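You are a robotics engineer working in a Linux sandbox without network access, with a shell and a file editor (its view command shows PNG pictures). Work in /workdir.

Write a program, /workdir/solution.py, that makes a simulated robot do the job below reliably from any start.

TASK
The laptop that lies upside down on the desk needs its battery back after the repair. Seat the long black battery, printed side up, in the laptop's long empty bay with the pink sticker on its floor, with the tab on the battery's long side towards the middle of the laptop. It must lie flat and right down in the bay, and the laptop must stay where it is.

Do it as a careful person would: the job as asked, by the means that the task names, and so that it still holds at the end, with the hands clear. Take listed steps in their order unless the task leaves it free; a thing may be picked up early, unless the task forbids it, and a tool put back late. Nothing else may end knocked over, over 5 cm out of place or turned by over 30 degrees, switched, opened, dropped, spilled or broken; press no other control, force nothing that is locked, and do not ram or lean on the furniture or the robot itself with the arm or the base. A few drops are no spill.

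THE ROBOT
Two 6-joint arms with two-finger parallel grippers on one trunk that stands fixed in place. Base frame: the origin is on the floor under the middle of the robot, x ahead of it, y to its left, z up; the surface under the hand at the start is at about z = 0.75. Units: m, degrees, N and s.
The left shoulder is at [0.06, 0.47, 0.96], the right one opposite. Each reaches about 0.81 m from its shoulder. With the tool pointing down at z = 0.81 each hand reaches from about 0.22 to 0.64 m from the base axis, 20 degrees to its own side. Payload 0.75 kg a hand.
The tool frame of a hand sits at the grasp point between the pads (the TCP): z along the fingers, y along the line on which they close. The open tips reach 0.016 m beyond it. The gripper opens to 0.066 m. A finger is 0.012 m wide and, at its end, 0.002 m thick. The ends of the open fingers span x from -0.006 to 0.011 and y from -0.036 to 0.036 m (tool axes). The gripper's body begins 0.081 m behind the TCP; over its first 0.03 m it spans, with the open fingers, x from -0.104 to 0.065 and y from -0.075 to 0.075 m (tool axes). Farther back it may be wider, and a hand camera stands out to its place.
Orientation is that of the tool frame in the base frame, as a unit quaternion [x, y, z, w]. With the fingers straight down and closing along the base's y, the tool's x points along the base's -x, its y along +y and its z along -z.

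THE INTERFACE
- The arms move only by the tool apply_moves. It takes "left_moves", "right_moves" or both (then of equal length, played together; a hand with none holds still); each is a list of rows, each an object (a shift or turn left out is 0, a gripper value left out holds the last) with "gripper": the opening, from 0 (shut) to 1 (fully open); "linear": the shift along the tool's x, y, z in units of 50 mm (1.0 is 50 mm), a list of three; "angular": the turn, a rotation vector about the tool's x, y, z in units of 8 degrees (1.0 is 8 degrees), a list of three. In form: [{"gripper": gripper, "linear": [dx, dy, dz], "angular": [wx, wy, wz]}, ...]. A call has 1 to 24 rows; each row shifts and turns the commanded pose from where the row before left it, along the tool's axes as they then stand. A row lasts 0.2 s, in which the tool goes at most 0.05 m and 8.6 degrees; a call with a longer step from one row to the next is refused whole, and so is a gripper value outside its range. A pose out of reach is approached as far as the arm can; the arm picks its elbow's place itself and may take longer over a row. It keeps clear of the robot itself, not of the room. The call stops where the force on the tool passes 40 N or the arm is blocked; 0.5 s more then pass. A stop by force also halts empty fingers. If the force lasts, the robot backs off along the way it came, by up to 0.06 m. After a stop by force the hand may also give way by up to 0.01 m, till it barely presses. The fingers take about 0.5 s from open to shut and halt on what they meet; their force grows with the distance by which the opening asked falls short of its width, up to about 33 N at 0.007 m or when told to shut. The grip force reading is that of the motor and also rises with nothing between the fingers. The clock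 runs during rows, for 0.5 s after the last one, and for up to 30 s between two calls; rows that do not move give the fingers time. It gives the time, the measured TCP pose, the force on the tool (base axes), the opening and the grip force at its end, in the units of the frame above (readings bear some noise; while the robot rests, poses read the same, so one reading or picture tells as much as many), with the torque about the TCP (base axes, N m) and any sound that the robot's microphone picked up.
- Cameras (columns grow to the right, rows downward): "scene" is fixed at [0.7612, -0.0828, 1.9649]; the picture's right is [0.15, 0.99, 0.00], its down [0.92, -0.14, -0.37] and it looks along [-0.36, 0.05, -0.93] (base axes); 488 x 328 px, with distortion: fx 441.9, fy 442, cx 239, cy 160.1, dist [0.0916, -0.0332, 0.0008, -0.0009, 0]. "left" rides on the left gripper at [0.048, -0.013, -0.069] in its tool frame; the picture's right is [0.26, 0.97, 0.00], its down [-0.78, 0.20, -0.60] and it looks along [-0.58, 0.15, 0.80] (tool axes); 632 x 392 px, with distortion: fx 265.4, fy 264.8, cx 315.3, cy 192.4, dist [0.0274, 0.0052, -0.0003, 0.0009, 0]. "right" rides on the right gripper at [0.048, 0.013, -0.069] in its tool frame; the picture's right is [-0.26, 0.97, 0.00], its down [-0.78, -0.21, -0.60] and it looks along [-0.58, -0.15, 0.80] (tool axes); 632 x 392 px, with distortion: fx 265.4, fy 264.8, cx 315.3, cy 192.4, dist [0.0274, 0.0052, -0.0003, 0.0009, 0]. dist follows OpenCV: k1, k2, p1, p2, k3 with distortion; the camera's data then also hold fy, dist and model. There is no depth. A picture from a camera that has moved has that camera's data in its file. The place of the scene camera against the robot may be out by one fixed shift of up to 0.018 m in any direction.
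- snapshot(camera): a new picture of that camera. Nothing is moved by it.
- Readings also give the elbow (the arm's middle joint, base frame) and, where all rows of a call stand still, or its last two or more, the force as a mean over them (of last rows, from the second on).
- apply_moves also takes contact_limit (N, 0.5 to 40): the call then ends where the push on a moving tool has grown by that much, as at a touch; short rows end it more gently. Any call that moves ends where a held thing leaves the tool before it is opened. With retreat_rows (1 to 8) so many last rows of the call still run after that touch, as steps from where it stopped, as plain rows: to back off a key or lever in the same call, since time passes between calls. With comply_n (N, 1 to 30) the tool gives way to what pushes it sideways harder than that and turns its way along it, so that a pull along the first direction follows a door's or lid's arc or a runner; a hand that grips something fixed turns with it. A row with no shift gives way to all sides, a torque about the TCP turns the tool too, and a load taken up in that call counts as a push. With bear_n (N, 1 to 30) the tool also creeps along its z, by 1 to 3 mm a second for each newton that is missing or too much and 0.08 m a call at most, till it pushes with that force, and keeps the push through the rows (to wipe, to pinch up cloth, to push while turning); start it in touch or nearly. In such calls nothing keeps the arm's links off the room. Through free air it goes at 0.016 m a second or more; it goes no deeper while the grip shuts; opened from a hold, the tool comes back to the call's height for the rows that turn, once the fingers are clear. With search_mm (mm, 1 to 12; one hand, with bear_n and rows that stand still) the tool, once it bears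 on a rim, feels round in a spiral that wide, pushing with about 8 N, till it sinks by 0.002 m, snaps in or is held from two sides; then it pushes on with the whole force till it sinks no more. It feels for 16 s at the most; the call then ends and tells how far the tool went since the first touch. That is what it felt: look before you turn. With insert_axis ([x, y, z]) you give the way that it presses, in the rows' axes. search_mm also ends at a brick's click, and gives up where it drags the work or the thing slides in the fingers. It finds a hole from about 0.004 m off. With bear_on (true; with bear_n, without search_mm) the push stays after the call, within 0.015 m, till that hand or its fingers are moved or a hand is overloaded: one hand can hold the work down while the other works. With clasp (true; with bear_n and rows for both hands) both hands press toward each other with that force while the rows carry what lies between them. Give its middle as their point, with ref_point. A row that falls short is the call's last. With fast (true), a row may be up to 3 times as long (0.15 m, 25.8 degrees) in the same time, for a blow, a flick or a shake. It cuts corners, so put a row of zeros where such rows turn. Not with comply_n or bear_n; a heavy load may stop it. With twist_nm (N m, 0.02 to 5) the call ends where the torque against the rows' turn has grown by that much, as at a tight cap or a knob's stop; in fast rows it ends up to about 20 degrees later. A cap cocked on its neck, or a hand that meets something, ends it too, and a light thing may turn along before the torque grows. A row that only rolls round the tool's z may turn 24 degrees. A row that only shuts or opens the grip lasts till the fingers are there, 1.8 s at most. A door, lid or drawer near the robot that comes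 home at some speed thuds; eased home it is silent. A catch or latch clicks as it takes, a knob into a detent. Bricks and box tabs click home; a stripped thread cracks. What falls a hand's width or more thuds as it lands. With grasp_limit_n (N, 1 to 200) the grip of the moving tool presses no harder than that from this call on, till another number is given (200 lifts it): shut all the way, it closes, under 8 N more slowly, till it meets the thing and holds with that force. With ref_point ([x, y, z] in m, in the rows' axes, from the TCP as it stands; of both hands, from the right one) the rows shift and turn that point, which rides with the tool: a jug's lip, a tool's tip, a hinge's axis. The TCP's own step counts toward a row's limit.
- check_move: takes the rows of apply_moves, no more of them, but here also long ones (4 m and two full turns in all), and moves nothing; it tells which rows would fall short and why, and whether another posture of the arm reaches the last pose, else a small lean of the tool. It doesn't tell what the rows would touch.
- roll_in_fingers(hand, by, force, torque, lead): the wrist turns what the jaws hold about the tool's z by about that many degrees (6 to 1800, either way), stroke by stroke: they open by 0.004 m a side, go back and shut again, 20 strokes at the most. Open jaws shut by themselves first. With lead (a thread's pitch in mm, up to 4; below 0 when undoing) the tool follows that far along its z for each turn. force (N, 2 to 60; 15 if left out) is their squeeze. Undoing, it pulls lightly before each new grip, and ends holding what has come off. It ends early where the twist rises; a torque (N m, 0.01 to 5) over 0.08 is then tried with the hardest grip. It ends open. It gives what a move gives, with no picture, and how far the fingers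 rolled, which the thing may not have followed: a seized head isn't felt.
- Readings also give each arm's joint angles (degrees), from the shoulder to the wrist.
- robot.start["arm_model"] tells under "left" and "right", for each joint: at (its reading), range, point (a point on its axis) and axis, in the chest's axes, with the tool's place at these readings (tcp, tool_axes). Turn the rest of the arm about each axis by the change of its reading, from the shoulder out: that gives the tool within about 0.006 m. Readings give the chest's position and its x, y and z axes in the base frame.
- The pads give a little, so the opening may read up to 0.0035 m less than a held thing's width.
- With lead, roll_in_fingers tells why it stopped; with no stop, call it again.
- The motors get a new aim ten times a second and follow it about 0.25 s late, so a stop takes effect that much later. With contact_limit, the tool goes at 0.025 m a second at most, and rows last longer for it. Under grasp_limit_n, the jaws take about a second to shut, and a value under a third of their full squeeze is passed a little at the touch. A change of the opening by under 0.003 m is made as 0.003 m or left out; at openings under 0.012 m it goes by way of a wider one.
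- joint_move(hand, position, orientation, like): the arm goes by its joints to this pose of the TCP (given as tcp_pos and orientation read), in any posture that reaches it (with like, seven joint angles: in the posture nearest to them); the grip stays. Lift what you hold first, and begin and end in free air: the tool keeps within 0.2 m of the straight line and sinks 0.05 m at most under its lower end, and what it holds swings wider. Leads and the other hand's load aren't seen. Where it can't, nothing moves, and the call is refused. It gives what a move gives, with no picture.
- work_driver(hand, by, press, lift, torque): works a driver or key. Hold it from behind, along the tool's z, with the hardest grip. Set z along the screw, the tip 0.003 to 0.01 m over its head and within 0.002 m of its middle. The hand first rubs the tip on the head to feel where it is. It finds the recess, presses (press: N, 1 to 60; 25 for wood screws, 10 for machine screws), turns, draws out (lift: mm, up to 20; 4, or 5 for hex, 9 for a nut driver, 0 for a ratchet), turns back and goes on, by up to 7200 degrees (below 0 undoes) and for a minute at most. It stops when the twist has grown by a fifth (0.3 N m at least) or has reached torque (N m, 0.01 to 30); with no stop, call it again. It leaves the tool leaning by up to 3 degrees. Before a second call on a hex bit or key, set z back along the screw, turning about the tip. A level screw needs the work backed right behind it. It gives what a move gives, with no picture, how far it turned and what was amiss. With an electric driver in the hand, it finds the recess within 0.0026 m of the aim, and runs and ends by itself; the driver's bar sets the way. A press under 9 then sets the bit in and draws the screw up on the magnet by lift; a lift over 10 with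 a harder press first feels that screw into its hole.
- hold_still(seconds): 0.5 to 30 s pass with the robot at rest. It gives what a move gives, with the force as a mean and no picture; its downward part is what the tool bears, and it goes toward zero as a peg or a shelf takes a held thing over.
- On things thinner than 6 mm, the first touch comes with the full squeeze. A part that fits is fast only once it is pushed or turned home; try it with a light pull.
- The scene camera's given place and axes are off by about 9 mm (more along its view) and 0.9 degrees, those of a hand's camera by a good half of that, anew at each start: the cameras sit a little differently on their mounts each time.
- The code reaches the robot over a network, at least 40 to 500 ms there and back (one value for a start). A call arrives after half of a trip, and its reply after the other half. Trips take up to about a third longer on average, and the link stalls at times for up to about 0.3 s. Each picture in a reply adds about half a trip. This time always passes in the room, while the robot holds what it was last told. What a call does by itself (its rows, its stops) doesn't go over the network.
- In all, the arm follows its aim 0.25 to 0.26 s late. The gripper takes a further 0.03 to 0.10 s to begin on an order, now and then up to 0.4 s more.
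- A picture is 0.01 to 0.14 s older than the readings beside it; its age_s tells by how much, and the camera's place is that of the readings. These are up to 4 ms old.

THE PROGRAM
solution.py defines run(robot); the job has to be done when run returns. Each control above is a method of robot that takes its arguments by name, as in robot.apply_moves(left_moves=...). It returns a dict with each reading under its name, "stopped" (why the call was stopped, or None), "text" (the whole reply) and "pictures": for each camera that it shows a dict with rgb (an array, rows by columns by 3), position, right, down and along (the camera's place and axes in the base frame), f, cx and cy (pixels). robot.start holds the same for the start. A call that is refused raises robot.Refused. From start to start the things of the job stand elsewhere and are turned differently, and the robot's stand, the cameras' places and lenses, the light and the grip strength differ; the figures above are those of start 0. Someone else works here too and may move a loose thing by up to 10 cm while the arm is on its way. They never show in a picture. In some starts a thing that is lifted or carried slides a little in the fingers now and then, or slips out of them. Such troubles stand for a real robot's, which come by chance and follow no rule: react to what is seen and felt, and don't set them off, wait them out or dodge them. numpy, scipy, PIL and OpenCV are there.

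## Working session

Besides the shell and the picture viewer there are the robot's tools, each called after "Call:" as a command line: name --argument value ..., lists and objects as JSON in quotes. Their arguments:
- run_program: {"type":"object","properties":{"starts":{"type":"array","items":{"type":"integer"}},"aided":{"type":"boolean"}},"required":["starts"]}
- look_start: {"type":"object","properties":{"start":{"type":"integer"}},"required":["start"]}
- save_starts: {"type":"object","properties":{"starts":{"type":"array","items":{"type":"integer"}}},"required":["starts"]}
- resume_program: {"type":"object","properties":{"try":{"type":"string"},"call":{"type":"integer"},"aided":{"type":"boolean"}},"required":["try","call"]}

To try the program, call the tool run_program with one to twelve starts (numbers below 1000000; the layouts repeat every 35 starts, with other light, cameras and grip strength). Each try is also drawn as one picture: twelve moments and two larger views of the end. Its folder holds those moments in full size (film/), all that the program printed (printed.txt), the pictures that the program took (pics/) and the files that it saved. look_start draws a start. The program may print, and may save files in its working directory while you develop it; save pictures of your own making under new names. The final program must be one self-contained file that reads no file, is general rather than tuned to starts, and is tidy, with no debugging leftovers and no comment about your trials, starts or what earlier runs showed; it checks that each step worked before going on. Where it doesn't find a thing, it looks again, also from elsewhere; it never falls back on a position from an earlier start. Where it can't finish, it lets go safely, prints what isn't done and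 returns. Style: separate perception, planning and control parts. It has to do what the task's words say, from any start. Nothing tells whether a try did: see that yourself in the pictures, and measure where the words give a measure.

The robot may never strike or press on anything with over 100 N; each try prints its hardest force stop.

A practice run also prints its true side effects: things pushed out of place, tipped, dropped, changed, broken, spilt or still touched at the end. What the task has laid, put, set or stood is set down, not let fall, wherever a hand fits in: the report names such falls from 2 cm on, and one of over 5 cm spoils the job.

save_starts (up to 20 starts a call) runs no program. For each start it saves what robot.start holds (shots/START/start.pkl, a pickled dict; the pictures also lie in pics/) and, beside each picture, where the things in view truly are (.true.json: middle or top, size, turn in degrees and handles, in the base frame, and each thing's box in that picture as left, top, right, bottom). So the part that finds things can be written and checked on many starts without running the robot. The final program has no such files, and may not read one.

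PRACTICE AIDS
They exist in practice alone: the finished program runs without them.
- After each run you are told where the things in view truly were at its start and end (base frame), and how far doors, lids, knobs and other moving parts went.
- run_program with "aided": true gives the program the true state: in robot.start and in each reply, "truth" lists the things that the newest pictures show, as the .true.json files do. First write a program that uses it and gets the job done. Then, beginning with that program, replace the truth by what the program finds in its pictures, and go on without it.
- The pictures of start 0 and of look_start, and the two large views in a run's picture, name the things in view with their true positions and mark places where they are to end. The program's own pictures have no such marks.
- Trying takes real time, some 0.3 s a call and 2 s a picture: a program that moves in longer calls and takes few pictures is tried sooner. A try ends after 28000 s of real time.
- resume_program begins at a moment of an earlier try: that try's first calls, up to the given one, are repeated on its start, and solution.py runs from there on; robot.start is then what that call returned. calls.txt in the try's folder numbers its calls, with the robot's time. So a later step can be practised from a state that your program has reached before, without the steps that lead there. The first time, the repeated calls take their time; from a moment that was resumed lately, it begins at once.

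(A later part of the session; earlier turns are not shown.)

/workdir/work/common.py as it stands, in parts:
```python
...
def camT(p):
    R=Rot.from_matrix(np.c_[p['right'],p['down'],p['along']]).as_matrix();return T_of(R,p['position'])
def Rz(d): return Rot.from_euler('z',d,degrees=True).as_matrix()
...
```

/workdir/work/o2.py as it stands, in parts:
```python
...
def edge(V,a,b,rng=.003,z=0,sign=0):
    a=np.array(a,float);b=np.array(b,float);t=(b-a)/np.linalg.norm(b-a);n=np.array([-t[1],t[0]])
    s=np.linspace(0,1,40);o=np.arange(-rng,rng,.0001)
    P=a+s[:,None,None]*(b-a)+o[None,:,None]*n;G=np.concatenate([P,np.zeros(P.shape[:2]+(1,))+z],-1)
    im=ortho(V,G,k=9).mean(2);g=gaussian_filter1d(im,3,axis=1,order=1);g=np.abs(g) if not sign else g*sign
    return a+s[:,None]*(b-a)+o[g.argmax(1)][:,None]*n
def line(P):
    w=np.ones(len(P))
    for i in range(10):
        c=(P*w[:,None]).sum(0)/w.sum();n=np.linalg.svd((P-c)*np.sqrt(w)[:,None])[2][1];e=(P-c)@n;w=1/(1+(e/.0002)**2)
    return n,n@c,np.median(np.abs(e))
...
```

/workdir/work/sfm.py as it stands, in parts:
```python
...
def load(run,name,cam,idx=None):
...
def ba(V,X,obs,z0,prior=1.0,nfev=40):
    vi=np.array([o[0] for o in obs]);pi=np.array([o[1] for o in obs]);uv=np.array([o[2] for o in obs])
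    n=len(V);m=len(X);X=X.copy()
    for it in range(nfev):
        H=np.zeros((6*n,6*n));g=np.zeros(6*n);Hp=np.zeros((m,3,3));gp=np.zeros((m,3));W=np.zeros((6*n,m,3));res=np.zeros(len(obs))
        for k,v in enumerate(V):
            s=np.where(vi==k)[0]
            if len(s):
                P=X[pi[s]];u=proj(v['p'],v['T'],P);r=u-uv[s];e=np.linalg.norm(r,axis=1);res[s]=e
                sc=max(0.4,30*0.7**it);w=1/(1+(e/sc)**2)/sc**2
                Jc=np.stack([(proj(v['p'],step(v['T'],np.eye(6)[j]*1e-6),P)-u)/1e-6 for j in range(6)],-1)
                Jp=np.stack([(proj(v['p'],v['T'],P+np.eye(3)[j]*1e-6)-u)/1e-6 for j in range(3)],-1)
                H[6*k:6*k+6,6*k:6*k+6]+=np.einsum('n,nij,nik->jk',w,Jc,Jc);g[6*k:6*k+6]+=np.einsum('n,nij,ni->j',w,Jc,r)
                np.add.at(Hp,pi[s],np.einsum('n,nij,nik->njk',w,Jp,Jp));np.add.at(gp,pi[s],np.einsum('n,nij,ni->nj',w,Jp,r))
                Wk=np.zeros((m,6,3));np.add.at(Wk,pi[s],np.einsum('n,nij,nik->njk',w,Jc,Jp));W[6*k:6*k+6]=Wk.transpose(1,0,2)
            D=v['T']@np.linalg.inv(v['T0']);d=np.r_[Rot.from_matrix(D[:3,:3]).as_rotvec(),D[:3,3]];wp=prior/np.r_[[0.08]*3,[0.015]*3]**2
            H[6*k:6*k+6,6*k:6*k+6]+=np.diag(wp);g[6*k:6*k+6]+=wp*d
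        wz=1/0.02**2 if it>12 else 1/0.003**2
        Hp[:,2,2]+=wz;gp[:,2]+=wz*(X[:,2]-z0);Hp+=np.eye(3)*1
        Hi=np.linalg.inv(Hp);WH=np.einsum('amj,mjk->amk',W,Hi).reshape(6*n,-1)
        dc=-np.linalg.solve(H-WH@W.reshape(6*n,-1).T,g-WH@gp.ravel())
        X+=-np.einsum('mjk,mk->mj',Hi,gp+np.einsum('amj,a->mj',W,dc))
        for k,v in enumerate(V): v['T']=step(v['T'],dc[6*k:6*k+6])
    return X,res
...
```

```bash
cd /workdir; cat > src/00_head.py <<'E'
"""Seat a laptop's battery in its bay with a two-armed robot.

The parts, in order: geometry, models of the things, perception, control,
planning, and the job itself.  Lengths are metres unless marked mm.  A pose is
a 4x4 matrix; "a_in_b" takes points from frame a to frame b.
"""
from dataclasses import dataclass

import cv2
import numpy as np
from scipy.spatial.transform import Rotation

MM = 0.001


# =============================================================================
# Geometry
# =============================================================================

def pose(position=(0, 0, 0), rotation=np.eye(3)):
    matrix = np.eye(4)
    matrix[:3, :3], matrix[:3, 3] = rotation, position
    return matrix


def turn(axis, degrees):
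    return pose(rotation=Rotation.from_euler(axis, degrees, degrees=True).as_matrix())


def flat_pose(x, y, z, yaw):
    return pose((x, y, z)) @ turn("z", yaw)


def twist_pose(twist):
    """The pose for a shift and a rotation vector, given as six numbers."""
    return pose(twist[:3], Rotation.from_rotvec(twist[3:]).as_matrix())


def rotation_vector(rotation):
    return Rotation.from_matrix(rotation[:3, :3]).as_rotvec()


def inverse(matrix):
    return pose(-matrix[:3, :3].T @ matrix[:3, 3], matrix[:3, :3].T)


def transform(matrix, points):
    return np.asarray(points) @ matrix[:3, :3].T + matrix[:3, 3]


def yaw_of(matrix):
    """Heading in degrees, taken from the y axis (the long way of battery and bay)."""
    return np.degrees(np.arctan2(-matrix[0, 1], matrix[1, 1]))


def tilt_of(matrix):
    return np.degrees(np.arccos(np.clip(matrix[2, 2], -1, 1)))


def raised(matrix, height):
    return pose((0, 0, height)) @ matrix


def difference(target, start):
    """Shift and rotation vector from one pose to another, in their common frame."""
    return np.r_[target[:3, 3] - start[:3, 3], rotation_vector(target[:3, :3] @ start[:3, :3].T)]


def displaced(start, change):
    """The converse of difference()."""
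    return pose(start[:3, 3] + change[:3], twist_pose(change)[:3, :3] @ start[:3, :3])


def box_corners(xs, ys, zs):
    return np.array([(x, y, z) for x in xs for y in ys for z in zs], float)


E
{ cat <<'E'
# =============================================================================
# Models of the things
# =============================================================================
# Battery frame: origin in the middle of the body's printed face, x towards the
# tab, y along the body, z up.  Bay frame: origin in the middle of the bay's
# rim, x towards the laptop's middle, y along the bay, z up.  The two frames
# are parallel when the battery is seated.

DESK_HEIGHT = 0.75
BATTERY_THICKNESS = 18 * MM
BATTERY_X = (-22.5 * MM, 33.5 * MM)             # back edge to the tab's face
BATTERY_Y = (-104.5 * MM, 104.5 * MM)
BAY_DEPTH = 15 * MM
LAPTOP_HEIGHT = 31 * MM
LAPTOP_X = (-33 * MM, 213 * MM)
LAPTOP_Y = (-130 * MM, 210 * MM)
SEATED = pose((0, 0, BATTERY_THICKNESS - BAY_DEPTH))

# Outline of one finger in the tool frame, y counted outwards from its pad: up
# the outer edge to the tip, across the tip, and down the inner edge.
FINGER_OUTLINE = np.array([(16.1, 15.5, -19.3), (8.5, 0.4, 16.8),
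                           (-1.3, -0.1, 15.6), (-15.0, 3.7, -22.9)]) * MM
FINGERTIPS = np.array([3.6, 0, 16.2]) * MM      # midway between the two tips

# The battery's lettering, 0.8 mm a character, from dark " " to white "@".
LETTERING_SHADES = " .:-=+*#%@"
LETTERING_CORNER_MM = (12.8, 67.2)
LETTERING_PITCH_MM = 0.8
LETTERING = """
E
cat work/label.txt
cat <<'E'
"""


class Layer:
    """A flat drawing in mm at one height of a thing.

    Each point has a shade (0 black, 1 white), tells whether that shade is
    known, and how far it covers the layers below.
    """
    PITCH = 0.25

    def __init__(self, z, xs, ys, shade, cover=1.0):
        self.z, self.origin = z * MM, np.array([xs[0], ys[0]]) * MM
        self.x = np.arange(xs[0], xs[1], self.PITCH, dtype=np.float32)[:, None]
        self.y = np.arange(ys[0], ys[1], self.PITCH, dtype=np.float32)[None, :]
        self.image = np.empty((self.x.size, self.y.size, 3), np.float32)
        self.image[:] = (shade, 1.0, cover)
        self._softened = {}

    def _paint(self, xs, ys, distance, shade=None, known=1.0, cover=1.0):
        rows = slice(*np.searchsorted(self.x[:, 0], (xs[0] - 1, xs[1] + 1)))
        columns = slice(*np.searchsorted(self.y[0], (ys[0] - 1, ys[1] + 1)))
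        share = np.clip(0.5 - distance(self.x[rows], self.y[:, columns]) / self.PITCH, 0, 1)
        for channel, value in enumerate((shade, known, cover)):
            if value is not None:
                window = self.image[rows, columns, channel]
                window += share * (value - window)

    def box(self, xs, ys, shade=None, **kind):
        self._paint(xs, ys, lambda x, y: np.maximum(np.maximum(xs[0] - x, x - xs[1]),
                                                    np.maximum(ys[0] - y, y - ys[1])), shade, **kind)

    def spot(self, x, y, half_x, half_y, shade):
        self.box((x - half_x, x + half_x), (y - half_y, y + half_y), shade)

    def disc(self, cx, cy, radius, shade):
        self._paint((cx - radius, cx + radius), (cy - radius, cy + radius),
                    lambda x, y: np.hypot(x - cx, y - cy) - radius, shade)

    def taper(self, xs, first_ys, last_ys, shade):
        def distance(x, y):
            low, high = (np.interp(x, xs, ends) for ends in zip(first_ys, last_ys))
            return np.maximum(np.maximum(xs[0] - x, x - xs[1]), np.maximum(low - y, y - high))
        self._paint(xs, (min(first_ys + last_ys), max(first_ys + last_ys)), distance, shade)

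    def sample(self, points, blur):
        """Shade, known and cover at these points (m), blurred by about `blur` (m)."""
        level = max(0, round(2 * np.log2(blur / MM / self.PITCH)))
        if level not in self._softened:
            self._softened[level] = cv2.GaussianBlur(self.image, (0, 0), 2 ** (level / 2))
        index = ((points[..., :2] - self.origin) / (self.PITCH * MM)).astype(np.float32)
        return cv2.remap(self._softened[level], index[..., 1], index[..., 0], cv2.INTER_LINEAR)


def draw_battery():
    top = Layer(0, (-20, 20), (-102, 102), 0.24)
    top.box((-16, 16), (-70, 70), 0.2)
    lines = LETTERING.strip("\n").split("\n")
    width = max(map(len, lines))
    white = np.array([[LETTERING_SHADES.index(c) for c in line.ljust(width)] for line in lines], np.float32)
    rows, columns = np.broadcast_arrays((LETTERING_CORNER_MM[0] - top.x) / LETTERING_PITCH_MM - 0.5,
                                        (LETTERING_CORNER_MM[1] - top.y) / LETTERING_PITCH_MM - 0.5)
    top.image[..., 0] += 0.08 * cv2.remap(white, columns.copy(), rows.copy(), cv2.INTER_CUBIC)
    return [top]


def draw_laptop():
    """The underside's landmarks, from the lowest layer up."""
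    shell, dark, white = 0.32, 0.08, 0.92

    floor = Layer(-15, (-60, 70), (-150, 150), dark)
    floor.box((-23.5, 23.5), (-106, 106), 0.16)
    floor.box((-15, -4.3), (-66.6, -23.2), 0.6)                 # pink sticker
    floor.box((-13.6, -8.7), (-64, -27), 0.45)
    floor.disc(5.6, -92.3, 6.3, 0.65)                           # inspection dot

    frame = Layer(-1.6, (36, 134), (-22, 64), 0.27)             # around the memory module
    frame.box((43, 126), (-1, 52), 0.16)
    for xs, ys in (((39.5, 44.5), (-15, 4)), ((39.5, 44.5), (6, 44)), ((52, 90), (-9, -3)),
                   ((46, 120), (-2.5, 3.5)), ((52, 117), (51.5, 57)), ((125.5, 128), (4, 46))):
        frame.box(xs, ys, white)
    for y in (0, 10, 25, 40):
        frame.disc(42, y, 1.1, 0.27)
    for y in (-7.5, 17.5, 32.5):
        frame.spot(42, y, 0.65, 2, 0.27)
    for y, first, count in ((-6, 56, 5), (0.5, 50, 9), (54.25, 56, 8)):
        for k in range(0, count, 2):
            frame.disc(first + 7.5 * k, y, 1.1, 0.2)
        for k in range(1, count, 2):
            frame.spot(first + 7.5 * k, y, 2, 0.7, 0.2)
    for x in (46, 122):
        frame.disc(x, 54.5, 2.4, 0.75)
        frame.disc(x, 54.5, 1.0, 0.27)
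    for x in (62, 76):
        frame.spot(x, -12.8, 2.9, 2.3, dark)
    frame.box((47.5, 123), (5, 49), known=0)                    # module and loose wires
    frame.box((45, 55), (-2, 6), known=0)

    top = Layer(0, (-30, 134), (-126, 204), shell)
    top.box((-23.5, 23.5), (-106, 106), cover=0)                # bay
    top.box((23, 34.5), (-58, 32), 0.14)                        # notch for the tab
    top.box((24, 39), (0, 22), known=0)
    top.box((39, 129), (-17, 57.5), cover=0)
    top.taper((78, 110), (-22, -18), (-25.5, -17.5), 0.75)      # stickers
    top.box((74, 106), (59, 63.7), 0.7)
    top.box((105, 122), (-88, -38), 0.8)
    top.box((108.8, 112), (-85.5, -61), 0.6)
    top.box((115.3, 118.3), (-85.5, -59), 0.55)
    for x, y in ((79.3, -71.5), (79.3, -63), (79.3, -45.2), (87, -80), (94.5, -80), (94.5, -71.5)):
        top.disc(x, y, 3.4, 0.5)                                # round symbols
        top.disc(x, y, 2.8, shell + 0.03)
    for x, y in ((79.3, -80), (79.3, -54.5), (87, -71.5)):
        top.spot(x, y, 3.3, 3.4, 0.5)                           # square symbols
        top.spot(x, y, 2.7, 2.8, shell + 0.03)
    for x, y in ((50, 72), (119, 67), (43, 128.3)):
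        top.disc(x, y, 2.8, dark)                               # screw holes
    for offset in 3.9 * np.arange(-6, 7):                       # fan grille
        outer, inner = np.sqrt(26 ** 2 - offset ** 2), np.sqrt(max(11 ** 2 - offset ** 2, 2.2 ** 2))
        for side in (-1, 1):
            top.spot(14.8 + offset, 164.5 + side * (outer + inner) / 2, 0.95, (outer - inner) / 2, dark)
    top.box((82, 112), (73, 103), known=0)                      # small print, raised vent
    top.box((52, 135), (130, 205), known=0)
    return [floor, frame, top]


@dataclass
class Model:
    layers: list
    height: float       # of its origin when it lies on the desk
    window: tuple       # x and y range of the part that tells it from other things
    least_marks: int    # matched patches that it takes to believe a fit


BATTERY = Model(draw_battery(), DESK_HEIGHT + BATTERY_THICKNESS, ((-0.018, 0.018), (-0.09, 0.09)), 5)
LAPTOP = Model(draw_laptop(), DESK_HEIGHT + LAPTOP_HEIGHT, ((-0.026, 0.13), (-0.11, 0.11)), 10)


E
} > src/10_models.py
cat > src/20_perception.py <<'E'
# =============================================================================
# Perception
# =============================================================================

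class View:
    """One picture with its lens and the camera's pose as the robot reports it."""
    _ray_tables = {}

    def __init__(self, picture):
        self.rgb = np.asarray(picture["rgb"], np.uint8)
        self.grey = cv2.GaussianBlur(self.rgb.astype(np.float32).mean(2) / 255, (0, 0), 0.6)
        self.focal = float(picture["f"])
        self.lens = np.array([[self.focal, 0, picture["cx"]],
                              [0, picture.get("fy", self.focal), picture["cy"]], [0, 0, 1.0]])
        self.distortion = np.array(picture.get("dist", np.zeros(5)), float)
        axes = np.column_stack([picture["right"], picture["down"], picture["along"]])
        self.pose = pose(picture["position"], Rotation.from_matrix(axes).as_matrix())
        self.clear = np.ones(self.grey.shape, np.uint8)         # 0 where something is known to be in the way

    def project(self, points):
        """Pixels of points given in the camera's frame."""
        depth = np.maximum(points[..., 2], 1e-4)
        x, y = points[..., 0] / depth, points[..., 1] / depth
        k1, k2, p1, p2, k3 = self.distortion
        r2 = np.minimum(x * x + y * y, 2.5)
        radial = 1 + r2 * (k1 + r2 * (k2 + r2 * k3))
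        u = x * radial + 2 * p1 * x * y + p2 * (r2 + 2 * x * x)
        v = y * radial + 2 * p2 * x * y + p1 * (r2 + 2 * y * y)
        return np.stack([u, v], -1) * self.lens.diagonal()[:2] + self.lens[:2, 2]

    def rays(self):
        """The direction of each pixel in the camera's frame, with unit depth."""
        key = (self.grey.shape, self.lens.tobytes(), self.distortion.tobytes())
        if key not in self._ray_tables:
            pixels = np.indices(self.grey.shape)[::-1].reshape(2, -1).T.astype(float)
            flat = cv2.undistortPoints(pixels[:, None], self.lens, self.distortion)[:, 0]
            table = np.column_stack([flat, np.ones(len(flat))]).astype(np.float32)
            self._ray_tables[key] = table.reshape(*self.grey.shape, 3)
        return self._ray_tables[key]

    def sample(self, image, points):
        """Values of `image` at points given in the camera's frame; 0 outside the picture."""
        pixels = np.clip(self.project(points), -1e4, 1e4).astype(np.float32)
        return cv2.remap(image, pixels[..., 0], pixels[..., 1], cv2.INTER_LINEAR)

    def region(self, points, margin):
        """Mask of the convex outline of points given in the camera's frame, grown by `margin` pixels."""
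        pixels = np.clip(self.project(points[points[:, 2] > 0.005]), -5e3, 5e3).astype(np.int32)
        mask = np.zeros_like(self.clear)
        if len(pixels) > 2:
            outline = cv2.convexHull(pixels)
            cv2.fillConvexPoly(mask, outline, 1)
            cv2.polylines(mask, [outline], True, 1, 2 * margin + 1)
        return mask > 0


# ----- The hand in its own camera --------------------------------------------

def finger_outlines(opening):
    outline = FINGER_OUTLINE + (0, opening / 2, 0)
    return outline, outline * (1, -1, 1)


def hide_fingers(view, tool_in_camera, opening, margin):
    for outer, tip, other_tip, inner in finger_outlines(opening):
        wedge = np.array([tip, other_tip, tip + 2.2 * (outer - tip), other_tip + 2.4 * (inner - other_tip)])
        view.clear[view.region(transform(tool_in_camera, wedge), margin)] = 0


def edge_directions(view):
    """A structure tensor for each pixel that saturates, so faint edges count as well."""
    logarithm = cv2.GaussianBlur(np.log(view.rgb.astype(np.float32) + 12), (0, 0), 1.0)
    gx, gy = (cv2.Sobel(logarithm, cv2.CV_32F, *order) / 8 for order in ((1, 0), (0, 1)))
    tensor = np.dstack([(gx * gx).sum(2), (gx * gy).sum(2), (gy * gy).sum(2)])
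    return tensor / (tensor[..., :1] + tensor[..., 2:] + 0.04 ** 2)


def locate_fingers(views, nominal, opening):
    """The tool's true pose in the hand camera, from the fingers' outlines in these views."""
    view, points, ahead = views[0], [], []
    for outline in finger_outlines(opening):
        for start, end, count in zip(outline, outline[1:], (14, 5, 14)):
            shares = (np.arange(count)[:, None] + 0.7) / (count + 0.4)
            points.append(start + shares * (end - start))
            ahead.append(start + (shares + 0.01) * (end - start))
    points, ahead = transform(nominal, np.vstack(points)), transform(nominal, np.vstack(ahead))
    along = view.project(ahead) - view.project(points)
    tx, ty = (along / np.linalg.norm(along, axis=1, keepdims=True)).T
    across = 1.5 * np.column_stack([ty * ty, -2 * tx * ty, tx * tx]) - (0.5, 0, 0.5)
    edges = np.mean([edge_directions(each) for each in views], axis=0)
    shift = np.zeros(3)
    for blur, reach, step in ((2.5, 18 * MM, 1.2 * MM), (1.0, 1.8 * MM, 0.3 * MM)):
        steps = np.arange(-reach, reach + step / 2, step)
        shifts = shift + box_corners(steps, steps, steps)
        found = view.sample(cv2.GaussianBlur(edges, (0, 0), blur), points + shifts[:, None])
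        shift = shifts[(found * across).sum((1, 2)).argmax()]
    return pose(shift) @ nominal


# ----- Rough search on the desk's plane --------------------------------------

def plane_grid(xs, ys, z, pitch):
    x, y = np.meshgrid(np.arange(*xs, pitch), np.arange(*ys, pitch), indexing="ij")
    return np.dstack([x, y, np.full_like(x, z)])


def composite(model, hits, blur):
    """Shade, known share and visible point, from where the lines of sight hit each layer."""
    look, seen = np.zeros((*hits[0].shape[:2], 2), np.float32), hits[0].copy()
    for layer, points in zip(model.layers, hits):
        drawn = layer.sample(points, blur)
        look += drawn[..., 2:] * (drawn[..., :2] - look)
        covered = drawn[..., 2] > 0.5
        seen[covered] = points[covered]
    return look[..., 0], look[..., 1], seen


def search_plane(view, model, centre, radius, pitch, count):
    """The likeliest flat poses of a thing around `centre` (x, y), as (score, pose), best first."""
    grid = plane_grid(*model.window, 0, pitch)
    template, known, _ = composite(model, [grid] * len(model.layers), 0.6 * pitch)
    template = np.where(known > 0.5, template, 0.5).astype(np.float32)
    half = radius + np.linalg.norm(grid[..., :2], axis=2).max()
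    plane = plane_grid((centre[0] - half, centre[0] + half), (centre[1] - half, centre[1] + half),
                       model.height, pitch)
    points = transform(inverse(view.pose), plane)
    footprint = np.linalg.norm(view.pose[:3, 3] - (*centre, model.height)) / view.focal
    soft = cv2.GaussianBlur(view.grey, (0, 0), max(0.3, 0.5 * pitch / footprint))
    clear = view.sample(view.clear, points) > 0
    top_view = view.sample(soft, points)
    fill = cv2.blur(top_view * clear, (31, 31)) / (cv2.blur(clear.astype(np.float32), (31, 31)) + 1e-3)
    top_view = np.where(clear, top_view, fill).astype(np.float32)

    peaks = []
    for yaw in range(0, 360, 4):
        rotation = turn("z", yaw)[:2, :2]
        xs, ys = (np.array(span) + (-radius, radius) for span in model.window)
        corner = (rotation @ (xs[0], ys[0]) + half) / pitch
        size = (int(np.ptp(ys) / pitch), int(np.ptp(xs) / pitch))
        turned = cv2.warpAffine(top_view, np.column_stack([rotation[::-1, ::-1], corner[::-1]]), size,
                                flags=cv2.INTER_LINEAR | cv2.WARP_INVERSE_MAP)
        scores = contrast_match(turned, template)
        for _ in range(count):
            _, score, _, (column, row) = cv2.minMaxLoc(scores)
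            x, y = centre + rotation @ (np.array([row, column]) * pitch - radius)
            peaks.append((score, flat_pose(x, y, model.height, yaw)))
            cv2.circle(scores, (column, row), int(0.04 / pitch), -1, -1)

    best = []
    for score, found in sorted(peaks, key=lambda peak: -peak[0]):
        gaps = [difference(found, other) for _, other in best]
        if all(np.linalg.norm(gap[:2]) > 0.04 or abs(gap[5]) > 1 for gap in gaps):
            best.append((score, found))
            if len(best) == count:
                break
    return best


def contrast_match(image, template):
    """Normalised correlation that also wants the picture to have a fair part of the template's contrast."""
    rows, columns = template.shape
    product = cv2.matchTemplate(image, template - template.mean(), cv2.TM_CCORR) / template.size
    mean, square = (cv2.blur(each, (columns, rows), anchor=(0, 0))[:product.shape[0], :product.shape[1]]
                    for each in (image, image * image))
    return product / (template.std() * np.sqrt(np.maximum(square - mean * mean, 0) + 0.1 * template.var()))


# ----- Exact pose: draw the model, match it patch by patch, solve -------------

@dataclass
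class Fit:
    in_camera: np.ndarray
    marks: int          # patches that agree with the pose
    share: float        # their part of all patches that should be visible


def render(view, model, in_camera):
    camera = inverse(in_camera).astype(np.float32)
    rays = view.rays() @ camera[:3, :3].T
    descent = np.minimum(rays[..., 2:], -0.05)
    hits = [camera[:3, 3] + rays * ((layer.z - camera[2, 3]) / descent) for layer in model.layers]
    shade, known, seen = composite(model, hits, 0.45 * np.linalg.norm(camera[:3, 3]) / view.focal)
    steep = rays[..., 2] < -0.3 * np.linalg.norm(rays, axis=2)
    return cv2.GaussianBlur(shade, (0, 0), 0.6), (known > 0.9) & steep & (view.clear > 0), seen


def match_patches(view, model, in_camera, reach):
    """Model points, the pixels where they are found, the weights of those, and how many were tried."""
    shade, usable, seen = render(view, model, in_camera)
    gy, gx = np.gradient(shade)
    inner = cv2.erode(usable.astype(np.uint8), np.ones((3, 3)))
    slope = np.dstack([gx, gy]) * inner[..., None]
    energy = (slope ** 2).sum(2)
    size = 21 if reach < 8 else 31
    stride = 14 if reach < 8 else 16
    grey = cv2.copyMakeBorder(view.grey, *[reach] * 4, cv2.BORDER_REPLICATE)
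    points, pixels, weights, tried = [], [], [], 0
    for row in range(0, shade.shape[0] - size, stride):
        for column in range(0, shade.shape[1] - size, stride):
            patch = np.s_[row:row + size, column:column + size]
            if energy[patch].sum() < 0.05 or usable[patch].mean() < 0.5:
                continue
            tried += 1
            scores = cv2.matchTemplate(grey[row:row + size + 2 * reach, column:column + size + 2 * reach],
                                       shade[patch], cv2.TM_CCOEFF_NORMED, mask=usable[patch].astype(np.uint8))
            score, shift = peak_of(np.nan_to_num(scores, nan=0, posinf=0, neginf=0))
            if score < 0.65:
                continue
            gradients = slope[patch].reshape(-1, 2)
            strengths, directions = np.linalg.eigh(gradients.T @ gradients)
            firmness = np.sqrt(np.maximum(strengths / strengths[1] - 0.08, 0) * min(1, strengths[1] / 0.3))
            point = (seen[patch] * energy[patch][..., None]).sum((0, 1)) / energy[patch].sum()
            points.append(point)
            pixels.append(view.project(transform(in_camera, point)) + shift)
            weights.append(score ** 2 * firmness[:, None] * directions.T)
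    return np.array(points), np.array(pixels), np.array(weights), tried


def peak_of(scores):
    """Height of the best score and its offset from the middle, to a fraction of a pixel."""
    reach = len(scores) // 2
    offsets = np.indices(scores.shape) - reach
    nearest = scores - 0.02 * (offsets ** 2).sum(0) / reach ** 2
    row, column = np.unravel_index(nearest.argmax(), scores.shape)
    if not (0 < row < 2 * reach and 0 < column < 2 * reach):
        return 0.0, np.zeros(2)
    s = scores[row - 1:row + 2, column - 1:column + 2]
    mixed = (s[0, 0] + s[2, 2] - s[0, 2] - s[2, 0]) / 4
    curvature = -np.array([[s[1, 0] - 2 * s[1, 1] + s[1, 2], mixed], [mixed, s[0, 1] - 2 * s[1, 1] + s[2, 1]]])
    rise = np.array([s[1, 2] - s[1, 0], s[2, 1] - s[0, 1]]) / 2
    fraction = np.linalg.pinv(curvature, 0.05) @ rise
    return s[1, 1], np.array([column, row]) - reach + np.clip(fraction, -1, 1)


def solve_pose(view, start, prior, points, pixels, weights, reach):
    """The pose that best explains the matches, ignoring stray ones, and each match's miss in pixels."""
    def misses(in_camera):
        return np.einsum("nij,nj->ni", weights, view.project(transform(in_camera, points)) - pixels)

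    prior_weight = np.diag(1 / np.array([0.03, 0.03, 0.02, 0.08, 0.08, 0.2]) ** 2)
    in_camera = start
    for scale in np.geomspace(reach, max(0.25, reach / 10), 10):
        miss = misses(in_camera)
        jacobian = np.dstack([misses(in_camera @ twist_pose(1e-6 * axis)) - miss for axis in np.eye(6)]) / 1e-6
        trust = 1 / (1 + (miss ** 2).sum(1) / scale ** 2) ** 2 / scale ** 2
        drift = difference(inverse(prior) @ in_camera, np.eye(4))
        normal = np.einsum("n,nij,nik->jk", trust, jacobian, jacobian) + prior_weight
        pull = np.einsum("n,nij,ni->j", trust, jacobian, miss) + prior_weight @ drift
        in_camera = in_camera @ twist_pose(-np.linalg.solve(normal, pull))
    return in_camera, np.linalg.norm(misses(in_camera), axis=1)


def fit_model(view, model, guess, reaches=(16, 10, 4, 3)):
    """Refine a guess of the thing's pose in the camera; None if the picture doesn't bear it out."""
    in_camera = guess
    for reach in reaches:
        points, pixels, weights, tried = match_patches(view, model, in_camera, reach)
        if len(points) < model.least_marks:
            return None
        in_camera, miss = solve_pose(view, in_camera, guess, points, pixels, weights, reach)
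    marks = int((miss < 0.5).sum())
    fit = Fit(in_camera, marks, marks / tried)
    return fit if marks >= model.least_marks and fit.share > 0.35 else None


E
cat > work/lib.py <<'E'
import glob
_ns={}
exec(compile(''.join(open(f).read() for f in sorted(glob.glob('/workdir/src/*.py'))),'/workdir/work/all.py','exec'),globals())
open('/workdir/work/all.py','w').write(''.join(open(f).read() for f in sorted(glob.glob('/workdir/src/*.py'))))
import pickle,json,time
np.set_printoptions(precision=2,suppress=True,linewidth=200)
def tool_of(r,c): return pose(r[c+'_tcp_pos'],Rotation.from_quat(r[c+'_orientation']).as_matrix())
def tw(T):
    d=difference(T,np.eye(4));return np.r_[d[:3]*1e3,np.degrees(d[3:])]
E
cat > work/t1.py <<'E'
import sys;sys.path.insert(0,'work')
from lib import *
for nm,model,V in (('lap',LAPTOP,pickle.load(open('work/lap3.pkl','rb'))[0]),('bat',BATTERY,pickle.load(open('work/bat3.pkl','rb')))):
    E=[];t0=time.time();rng=np.random.default_rng(0)
    for v in V:
        view=View(v['p']);c=v['cam'];nom=inverse(view.pose)@tool_of(v['m'],c)
        hide_fingers(view,nom,.066,14)
        g=v['T']@twist_pose(rng.normal(size=6)*[.002,.002,.004,.035,.035,.02])
        f=fit_model(view,model,g)
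        if f is None: print(nm,v['i'][1],None,inverse(v['T'])[:3,3]*1e3);continue
        e=tw(inverse(v['T'])@f.in_camera);E.append(e)
        if np.abs(e).max()>.5: print(nm,v['i'][1],f.marks,round(f.share,2),e,inverse(v['T'])[:3,3]*1e3)
    print(nm,len(E),'median',np.median(E,0),'mad',np.median(np.abs(E-np.median(E,0)),0)*1.5,(time.time()-t0)/len(V))
E
python3 work/t1.py
```

```text
lap 6 63 0.9 [ 0.11 -0.17 -0.74  0.23 -0.25  0.02] [ 31.8  131.81 139.37]
lap 12 30 0.83 [ 0.37 -0.69 -1.03 -0.24  0.25 -0.11] [ 93.3  119.65 123.49]
lap 44 median [ 0.07 -0.03  0.03 -0.03  0.1  -0.02] mad [0.06 0.06 0.22 0.1  0.15 0.04] 0.9482196948745034
bat 37 27 1.0 [-0.02 -0.14  0.66 -0.45 -0.75 -0.05] [ -9.55 -48.7  253.31]
bat 51 28 1.0 [ 0.   -0.03 -0.08  0.37 -1.22  0.01] [ 14.86  38.78 247.08]
bat 59 49 1.0 [ 0.05 -0.03 -0.25  0.48  0.89  0.08] [-43.85  18.25 190.66]
bat 0 41 1.0 [-0.01 -0.01 -0.02  0.08  0.6  -0.02] [-46.25  10.14 205.05]
bat 33 median [ 0.   -0.   -0.04  0.01  0.02  0.01] mad [0.03 0.02 0.11 0.17 0.28 0.05] 0.2945804306955049
```

```bash
cd /workdir
cat > work/t2.py <<'E'
import sys;sys.path.insert(0,'work')
from lib import *
t0=time.time()
for s in range(35):
    d=pickle.load(open(f'shots/{s}/start.pkl','rb'));T={}
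    for c in ['scene','left','right']:
        for x in json.load(open(f'shots/{s}/pics/000_{c}.true.json'))['things']: T[x['name']]=x
    line=f'{s:2d}'
    for model,t,key,cams,pitch in ((BATTERY,T['laptop battery'],'centre',('scene','right'),.002),(LAPTOP,T['battery bay'],'top',('scene','left'),.004)):
        for c in cams:
            v=View(d['pictures'][c])
            if c!='scene': hide_fingers(v,locate_fingers([v],inverse(v.pose)@tool_of(d,c),.066),.066,5)
            R=search_plane(v,model,np.array([.45,0]),.35,pitch,5)
            k=[i for i,(sc,P) in enumerate(R) if np.linalg.norm(P[:2,3]-t[key][:2])<.06]
            if k:
                sc,P=R[k[0]];o=max([x[0] for i,x in enumerate(R) if i not in k]+[0])
                line+=f' | {k[0]} {sc:.2f}/{o:.2f} {np.linalg.norm(P[:2,3]-t[key][:2])*1e3:2.0f} {(yaw_of(P)-t["yaw"]-90+180)%360-180:4.0f}'
            else: line+=f' | -      {R[0][0]:.2f}        '
    print(line)
print(time.time()-t0)
E
python3 work/t2.py
```

```text
 0 | 0 0.76/0.59 21   -1 | 0 0.83/0.55 10   -1 | 0 0.82/0.67 15    0 | 0 0.79/0.69 26   -4
 1 | 0 0.89/0.55 17    2 | 0 0.86/0.58 12    2 | 0 0.82/0.71 22    0 | 0 0.74/0.68  8   -4
 2 | 0 0.87/0.55  6   -1 | 0 0.89/0.55 17   -5 | -      0.69         | -      0.69        
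 3 | 0 0.90/0.57 18    0 | 0 0.88/0.62 17    0 | 0 0.78/0.72  9    0 | 0 0.85/0.70  8    0
 4 | 0 0.86/0.59  5    2 | 0 0.85/0.62 19   -2 | 0 0.74/0.69  3    0 | 0 0.78/0.70 13    4
 5 | 0 0.80/0.60 12    0 | 0 0.84/0.53 17    0 | -      0.71         | -      0.69        
 6 | 0 0.84/0.55 15   -1 | 0 0.89/0.56  7   -1 | -      0.67         | 0 0.82/0.70 11   -4
 7 | 0 0.87/0.58 20   -1 | 0 0.87/0.55  2   -5 | 0 0.82/0.70 14    0 | 4 0.68/0.71 34    0
 8 | 0 0.88/0.59 18   -0 | 0 0.79/0.56 25   -0 | 0 0.82/0.72  9    0 | 0 0.73/0.69 21    0
 9 | 0 0.88/0.56  9    1 | 0 0.83/0.55  6    1 | 0 0.82/0.72 16    0 | 0 0.83/0.70 17   -4
10 | 0 0.87/0.54 10   -1 | 0 0.83/0.56  7   -1 | 0 0.81/0.70 12    0 | 0 0.75/0.69 23    0
11 | 0 0.88/0.61 10    1 | 0 0.77/0.61 34    1 | 0 0.78/0.68  6    0 | -      0.70        
12 | 0 0.79/0.59 18    2 | 0 0.88/0.55  4    2 | 0 0.79/0.68 19    0 | 0 0.71/0.71 24    0
13 | 0 0.84/0.54 11   -2 | 0 0.90/0.56 15   -2 | 0 0.85/0.71 14    0 | 2 0.69/0.72  8    0
14 | 0 0.85/0.60 24    1 | 0 0.90/0.57  4    1 | -      0.68         | -      0.71        
15 | 0 0.84/0.54 22    0 | 0 0.78/0.55 14    0 | 0 0.73/0.69 18    0 | -      0.70        
16 | 0 0.86/0.57 29    1 | 0 0.88/0.56 13   -3 | -      0.69         | 0 0.75/0.70 42    0
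17 | 0 0.77/0.56 12    1 | 1 0.54/0.61 46  177 | 0 0.76/0.73 10    0 | 0 0.82/0.69 11    0
18 | 0 0.85/0.54  3    0 | -      0.61         | -      0.69         | 0 0.80/0.71 16   -4
19 | 0 0.78/0.61 21   -1 | -      0.53         | 0 0.78/0.70 16    0 | 0 0.75/0.70  7    0
20 | 0 0.84/0.61 21   -1 | -      0.49         | 0 0.80/0.70 26    0 | 0 0.77/0.69 20    0
21 | 0 0.81/0.60 27   -1 | 0 0.85/0.59 18    3 | 0 0.82/0.71 23    0 | -      0.71        
22 | -      0.60         | 0 0.85/0.55  8    1 | 4 0.69/0.73 24    0 | 0 0.82/0.69 11   -4
23 | 0 0.90/0.59 16   -1 | 0 0.91/0.57 10    3 | 0 0.80/0.68 15    0 | 2 0.68/0.72  8    0
24 | 0 0.84/0.56  4   -2 | 0 0.92/0.59 15   -2 | -      0.73         | 0 0.75/0.70 21   -4
25 | 0 0.87/0.58 37   -2 | 0 0.73/0.54 19    2 | -      0.67         | 0 0.85/0.70  4    0
26 | 0 0.83/0.55 22   -1 | 0 0.80/0.58  8   -1 | -      0.70         | -      0.70        
27 | 0 0.80/0.60 24   -1 | 0 0.82/0.53 45    3 | 0 0.83/0.69 13    0 | 0 0.77/0.69  7    0
28 | -      0.59         | 0 0.81/0.54 12   -1 | 0 0.84/0.70  6    0 | 0 0.83/0.70 14   -4
29 | 0 0.83/0.56 13    2 | 0 0.64/0.58 11   -2 | 3 0.68/0.69 20    0 | 0 0.74/0.70 13    4
30 | 0 0.83/0.54 23   -1 | 0 0.88/0.54 42   -1 | -      0.71         | -      0.71        
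31 | 0 0.82/0.58 31    0 | 0 0.86/0.56 20    0 | -      0.69         | 0 0.71/0.70 21    0
32 | 0 0.84/0.59  9    1 | 0 0.91/0.55 29    1 | -      0.69         | -      0.71        
33 | -      0.59         | 0 0.85/0.59 12   -1 | 0 0.79/0.66 30    0 | 0 0.78/0.69 16    0
34 | 0 0.88/0.61 10    2 | 0 0.86/0.53  4   -2 | 0 0.85/0.69 13    0 | 0 0.68/0.67 44   12
28.719141721725464
```

```bash
cd /workdir; python3 - <<'E'
s=open('src/10_models.py').read()
s=s.replace("""    frame.box((47.5, 123), (5, 49), known=0)                    # module and loose wires
""","""    frame.box((47.5, 123), (5, 49), 0.3, known=0)               # module under loose wires: rough only
    frame.box((52, 119), (6.5, 21), 0.72, known=0)
    frame.box((57, 99), (28, 44), 0.8, known=0)
""")
s=s.replace("((-0.026, 0.13), (-0.11, 0.11)), 10)","((0.026, 0.132), (-0.1, 0.09)), 10)")
open('src/10_models.py','w').write(s)
s=open('src/20_perception.py').read()
s=s.replace("""    template, known, _ = composite(model, [grid] * len(model.layers), 0.6 * pitch)
    template = np.where(known > 0.5, template, 0.5).astype(np.float32)
""","""    template = composite(model, [grid] * len(model.layers), 0.6 * pitch)[0].copy()
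""")
open('src/20_perception.py','w').write(s)
E
python3 work/t2.py | cut -d'|' -f4,5 | paste - - 
```

```text
 0 0.84/0.59 19    0 | 0 0.85/0.55 23    0	 0 0.88/0.55 18    0 | 0 0.72/0.56  8   -4
 0 0.67/0.55  7    0 | 0 0.86/0.57  8    0	 0 0.87/0.55  9    0 | 0 0.86/0.58 10    4
 0 0.88/0.59  5    0 | 0 0.81/0.58  9    8	 0 0.88/0.56  9    0 | 0 0.87/0.59  5    4
 0 0.83/0.58  7    0 | 0 0.85/0.56 12    0	 0 0.86/0.57 14    0 | 0 0.82/0.54 30    0
 0 0.85/0.56  9    0 | 0 0.86/0.59 21    0	 0 0.86/0.55 16    0 | 0 0.85/0.55 21   -4
 0 0.85/0.60 12    0 | 0 0.74/0.55 23    0	 0 0.86/0.57  5    0 | 0 0.85/0.59  9    4
 0 0.87/0.56 15    0 | 0 0.79/0.55 24    0	 0 0.86/0.57 14    0 | 0 0.69/0.56 10   -4
 0 0.85/0.58 20    4 | 0 0.83/0.59 36    0	 0 0.82/0.62 18    0 | 0 0.86/0.60 11    0
 0 0.86/0.61 28    0 | 0 0.80/0.56 46    0	 0 0.84/0.57 10    0 | 0 0.83/0.59 19    4
 -      0.55         | 0 0.82/0.55 16   -4	 0 0.81/0.63 16    0 | 0 0.87/0.57  5    4
 0 0.83/0.56 29    0 | 0 0.80/0.55 20    0	 0 0.86/0.62 23    0 | 0 0.63/0.54 16    0
 0 0.85/0.59 24    0 | 0 0.87/0.55 11   -4	 0 0.88/0.59 15    0 | 0 0.68/0.58  2    4
 0 0.79/0.54  9    0 | 0 0.87/0.58 26    0	 0 0.64/0.58 38    0 | 0 0.88/0.58  8    4
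 0 0.80/0.61 22    0 | 0 0.82/0.61 39    0	 0 0.86/0.61 13    0 | 0 0.87/0.59  7    0
 0 0.86/0.57  7    0 | 0 0.85/0.57 11    0	 0 0.55/0.53 20    0 | 0 0.74/0.54 13    4
 0 0.65/0.54 24    0 | -      0.50        	 0 0.83/0.59 29    0 | 0 0.74/0.55 25    4
 0 0.86/0.58  8    0 | 0 0.83/0.56 25   -4	 0 0.83/0.58 30    0 | 0 0.84/0.56 19    0
 0 0.89/0.58 13    0 | 0 0.51/0.49 11    4	28.54195237159729
```

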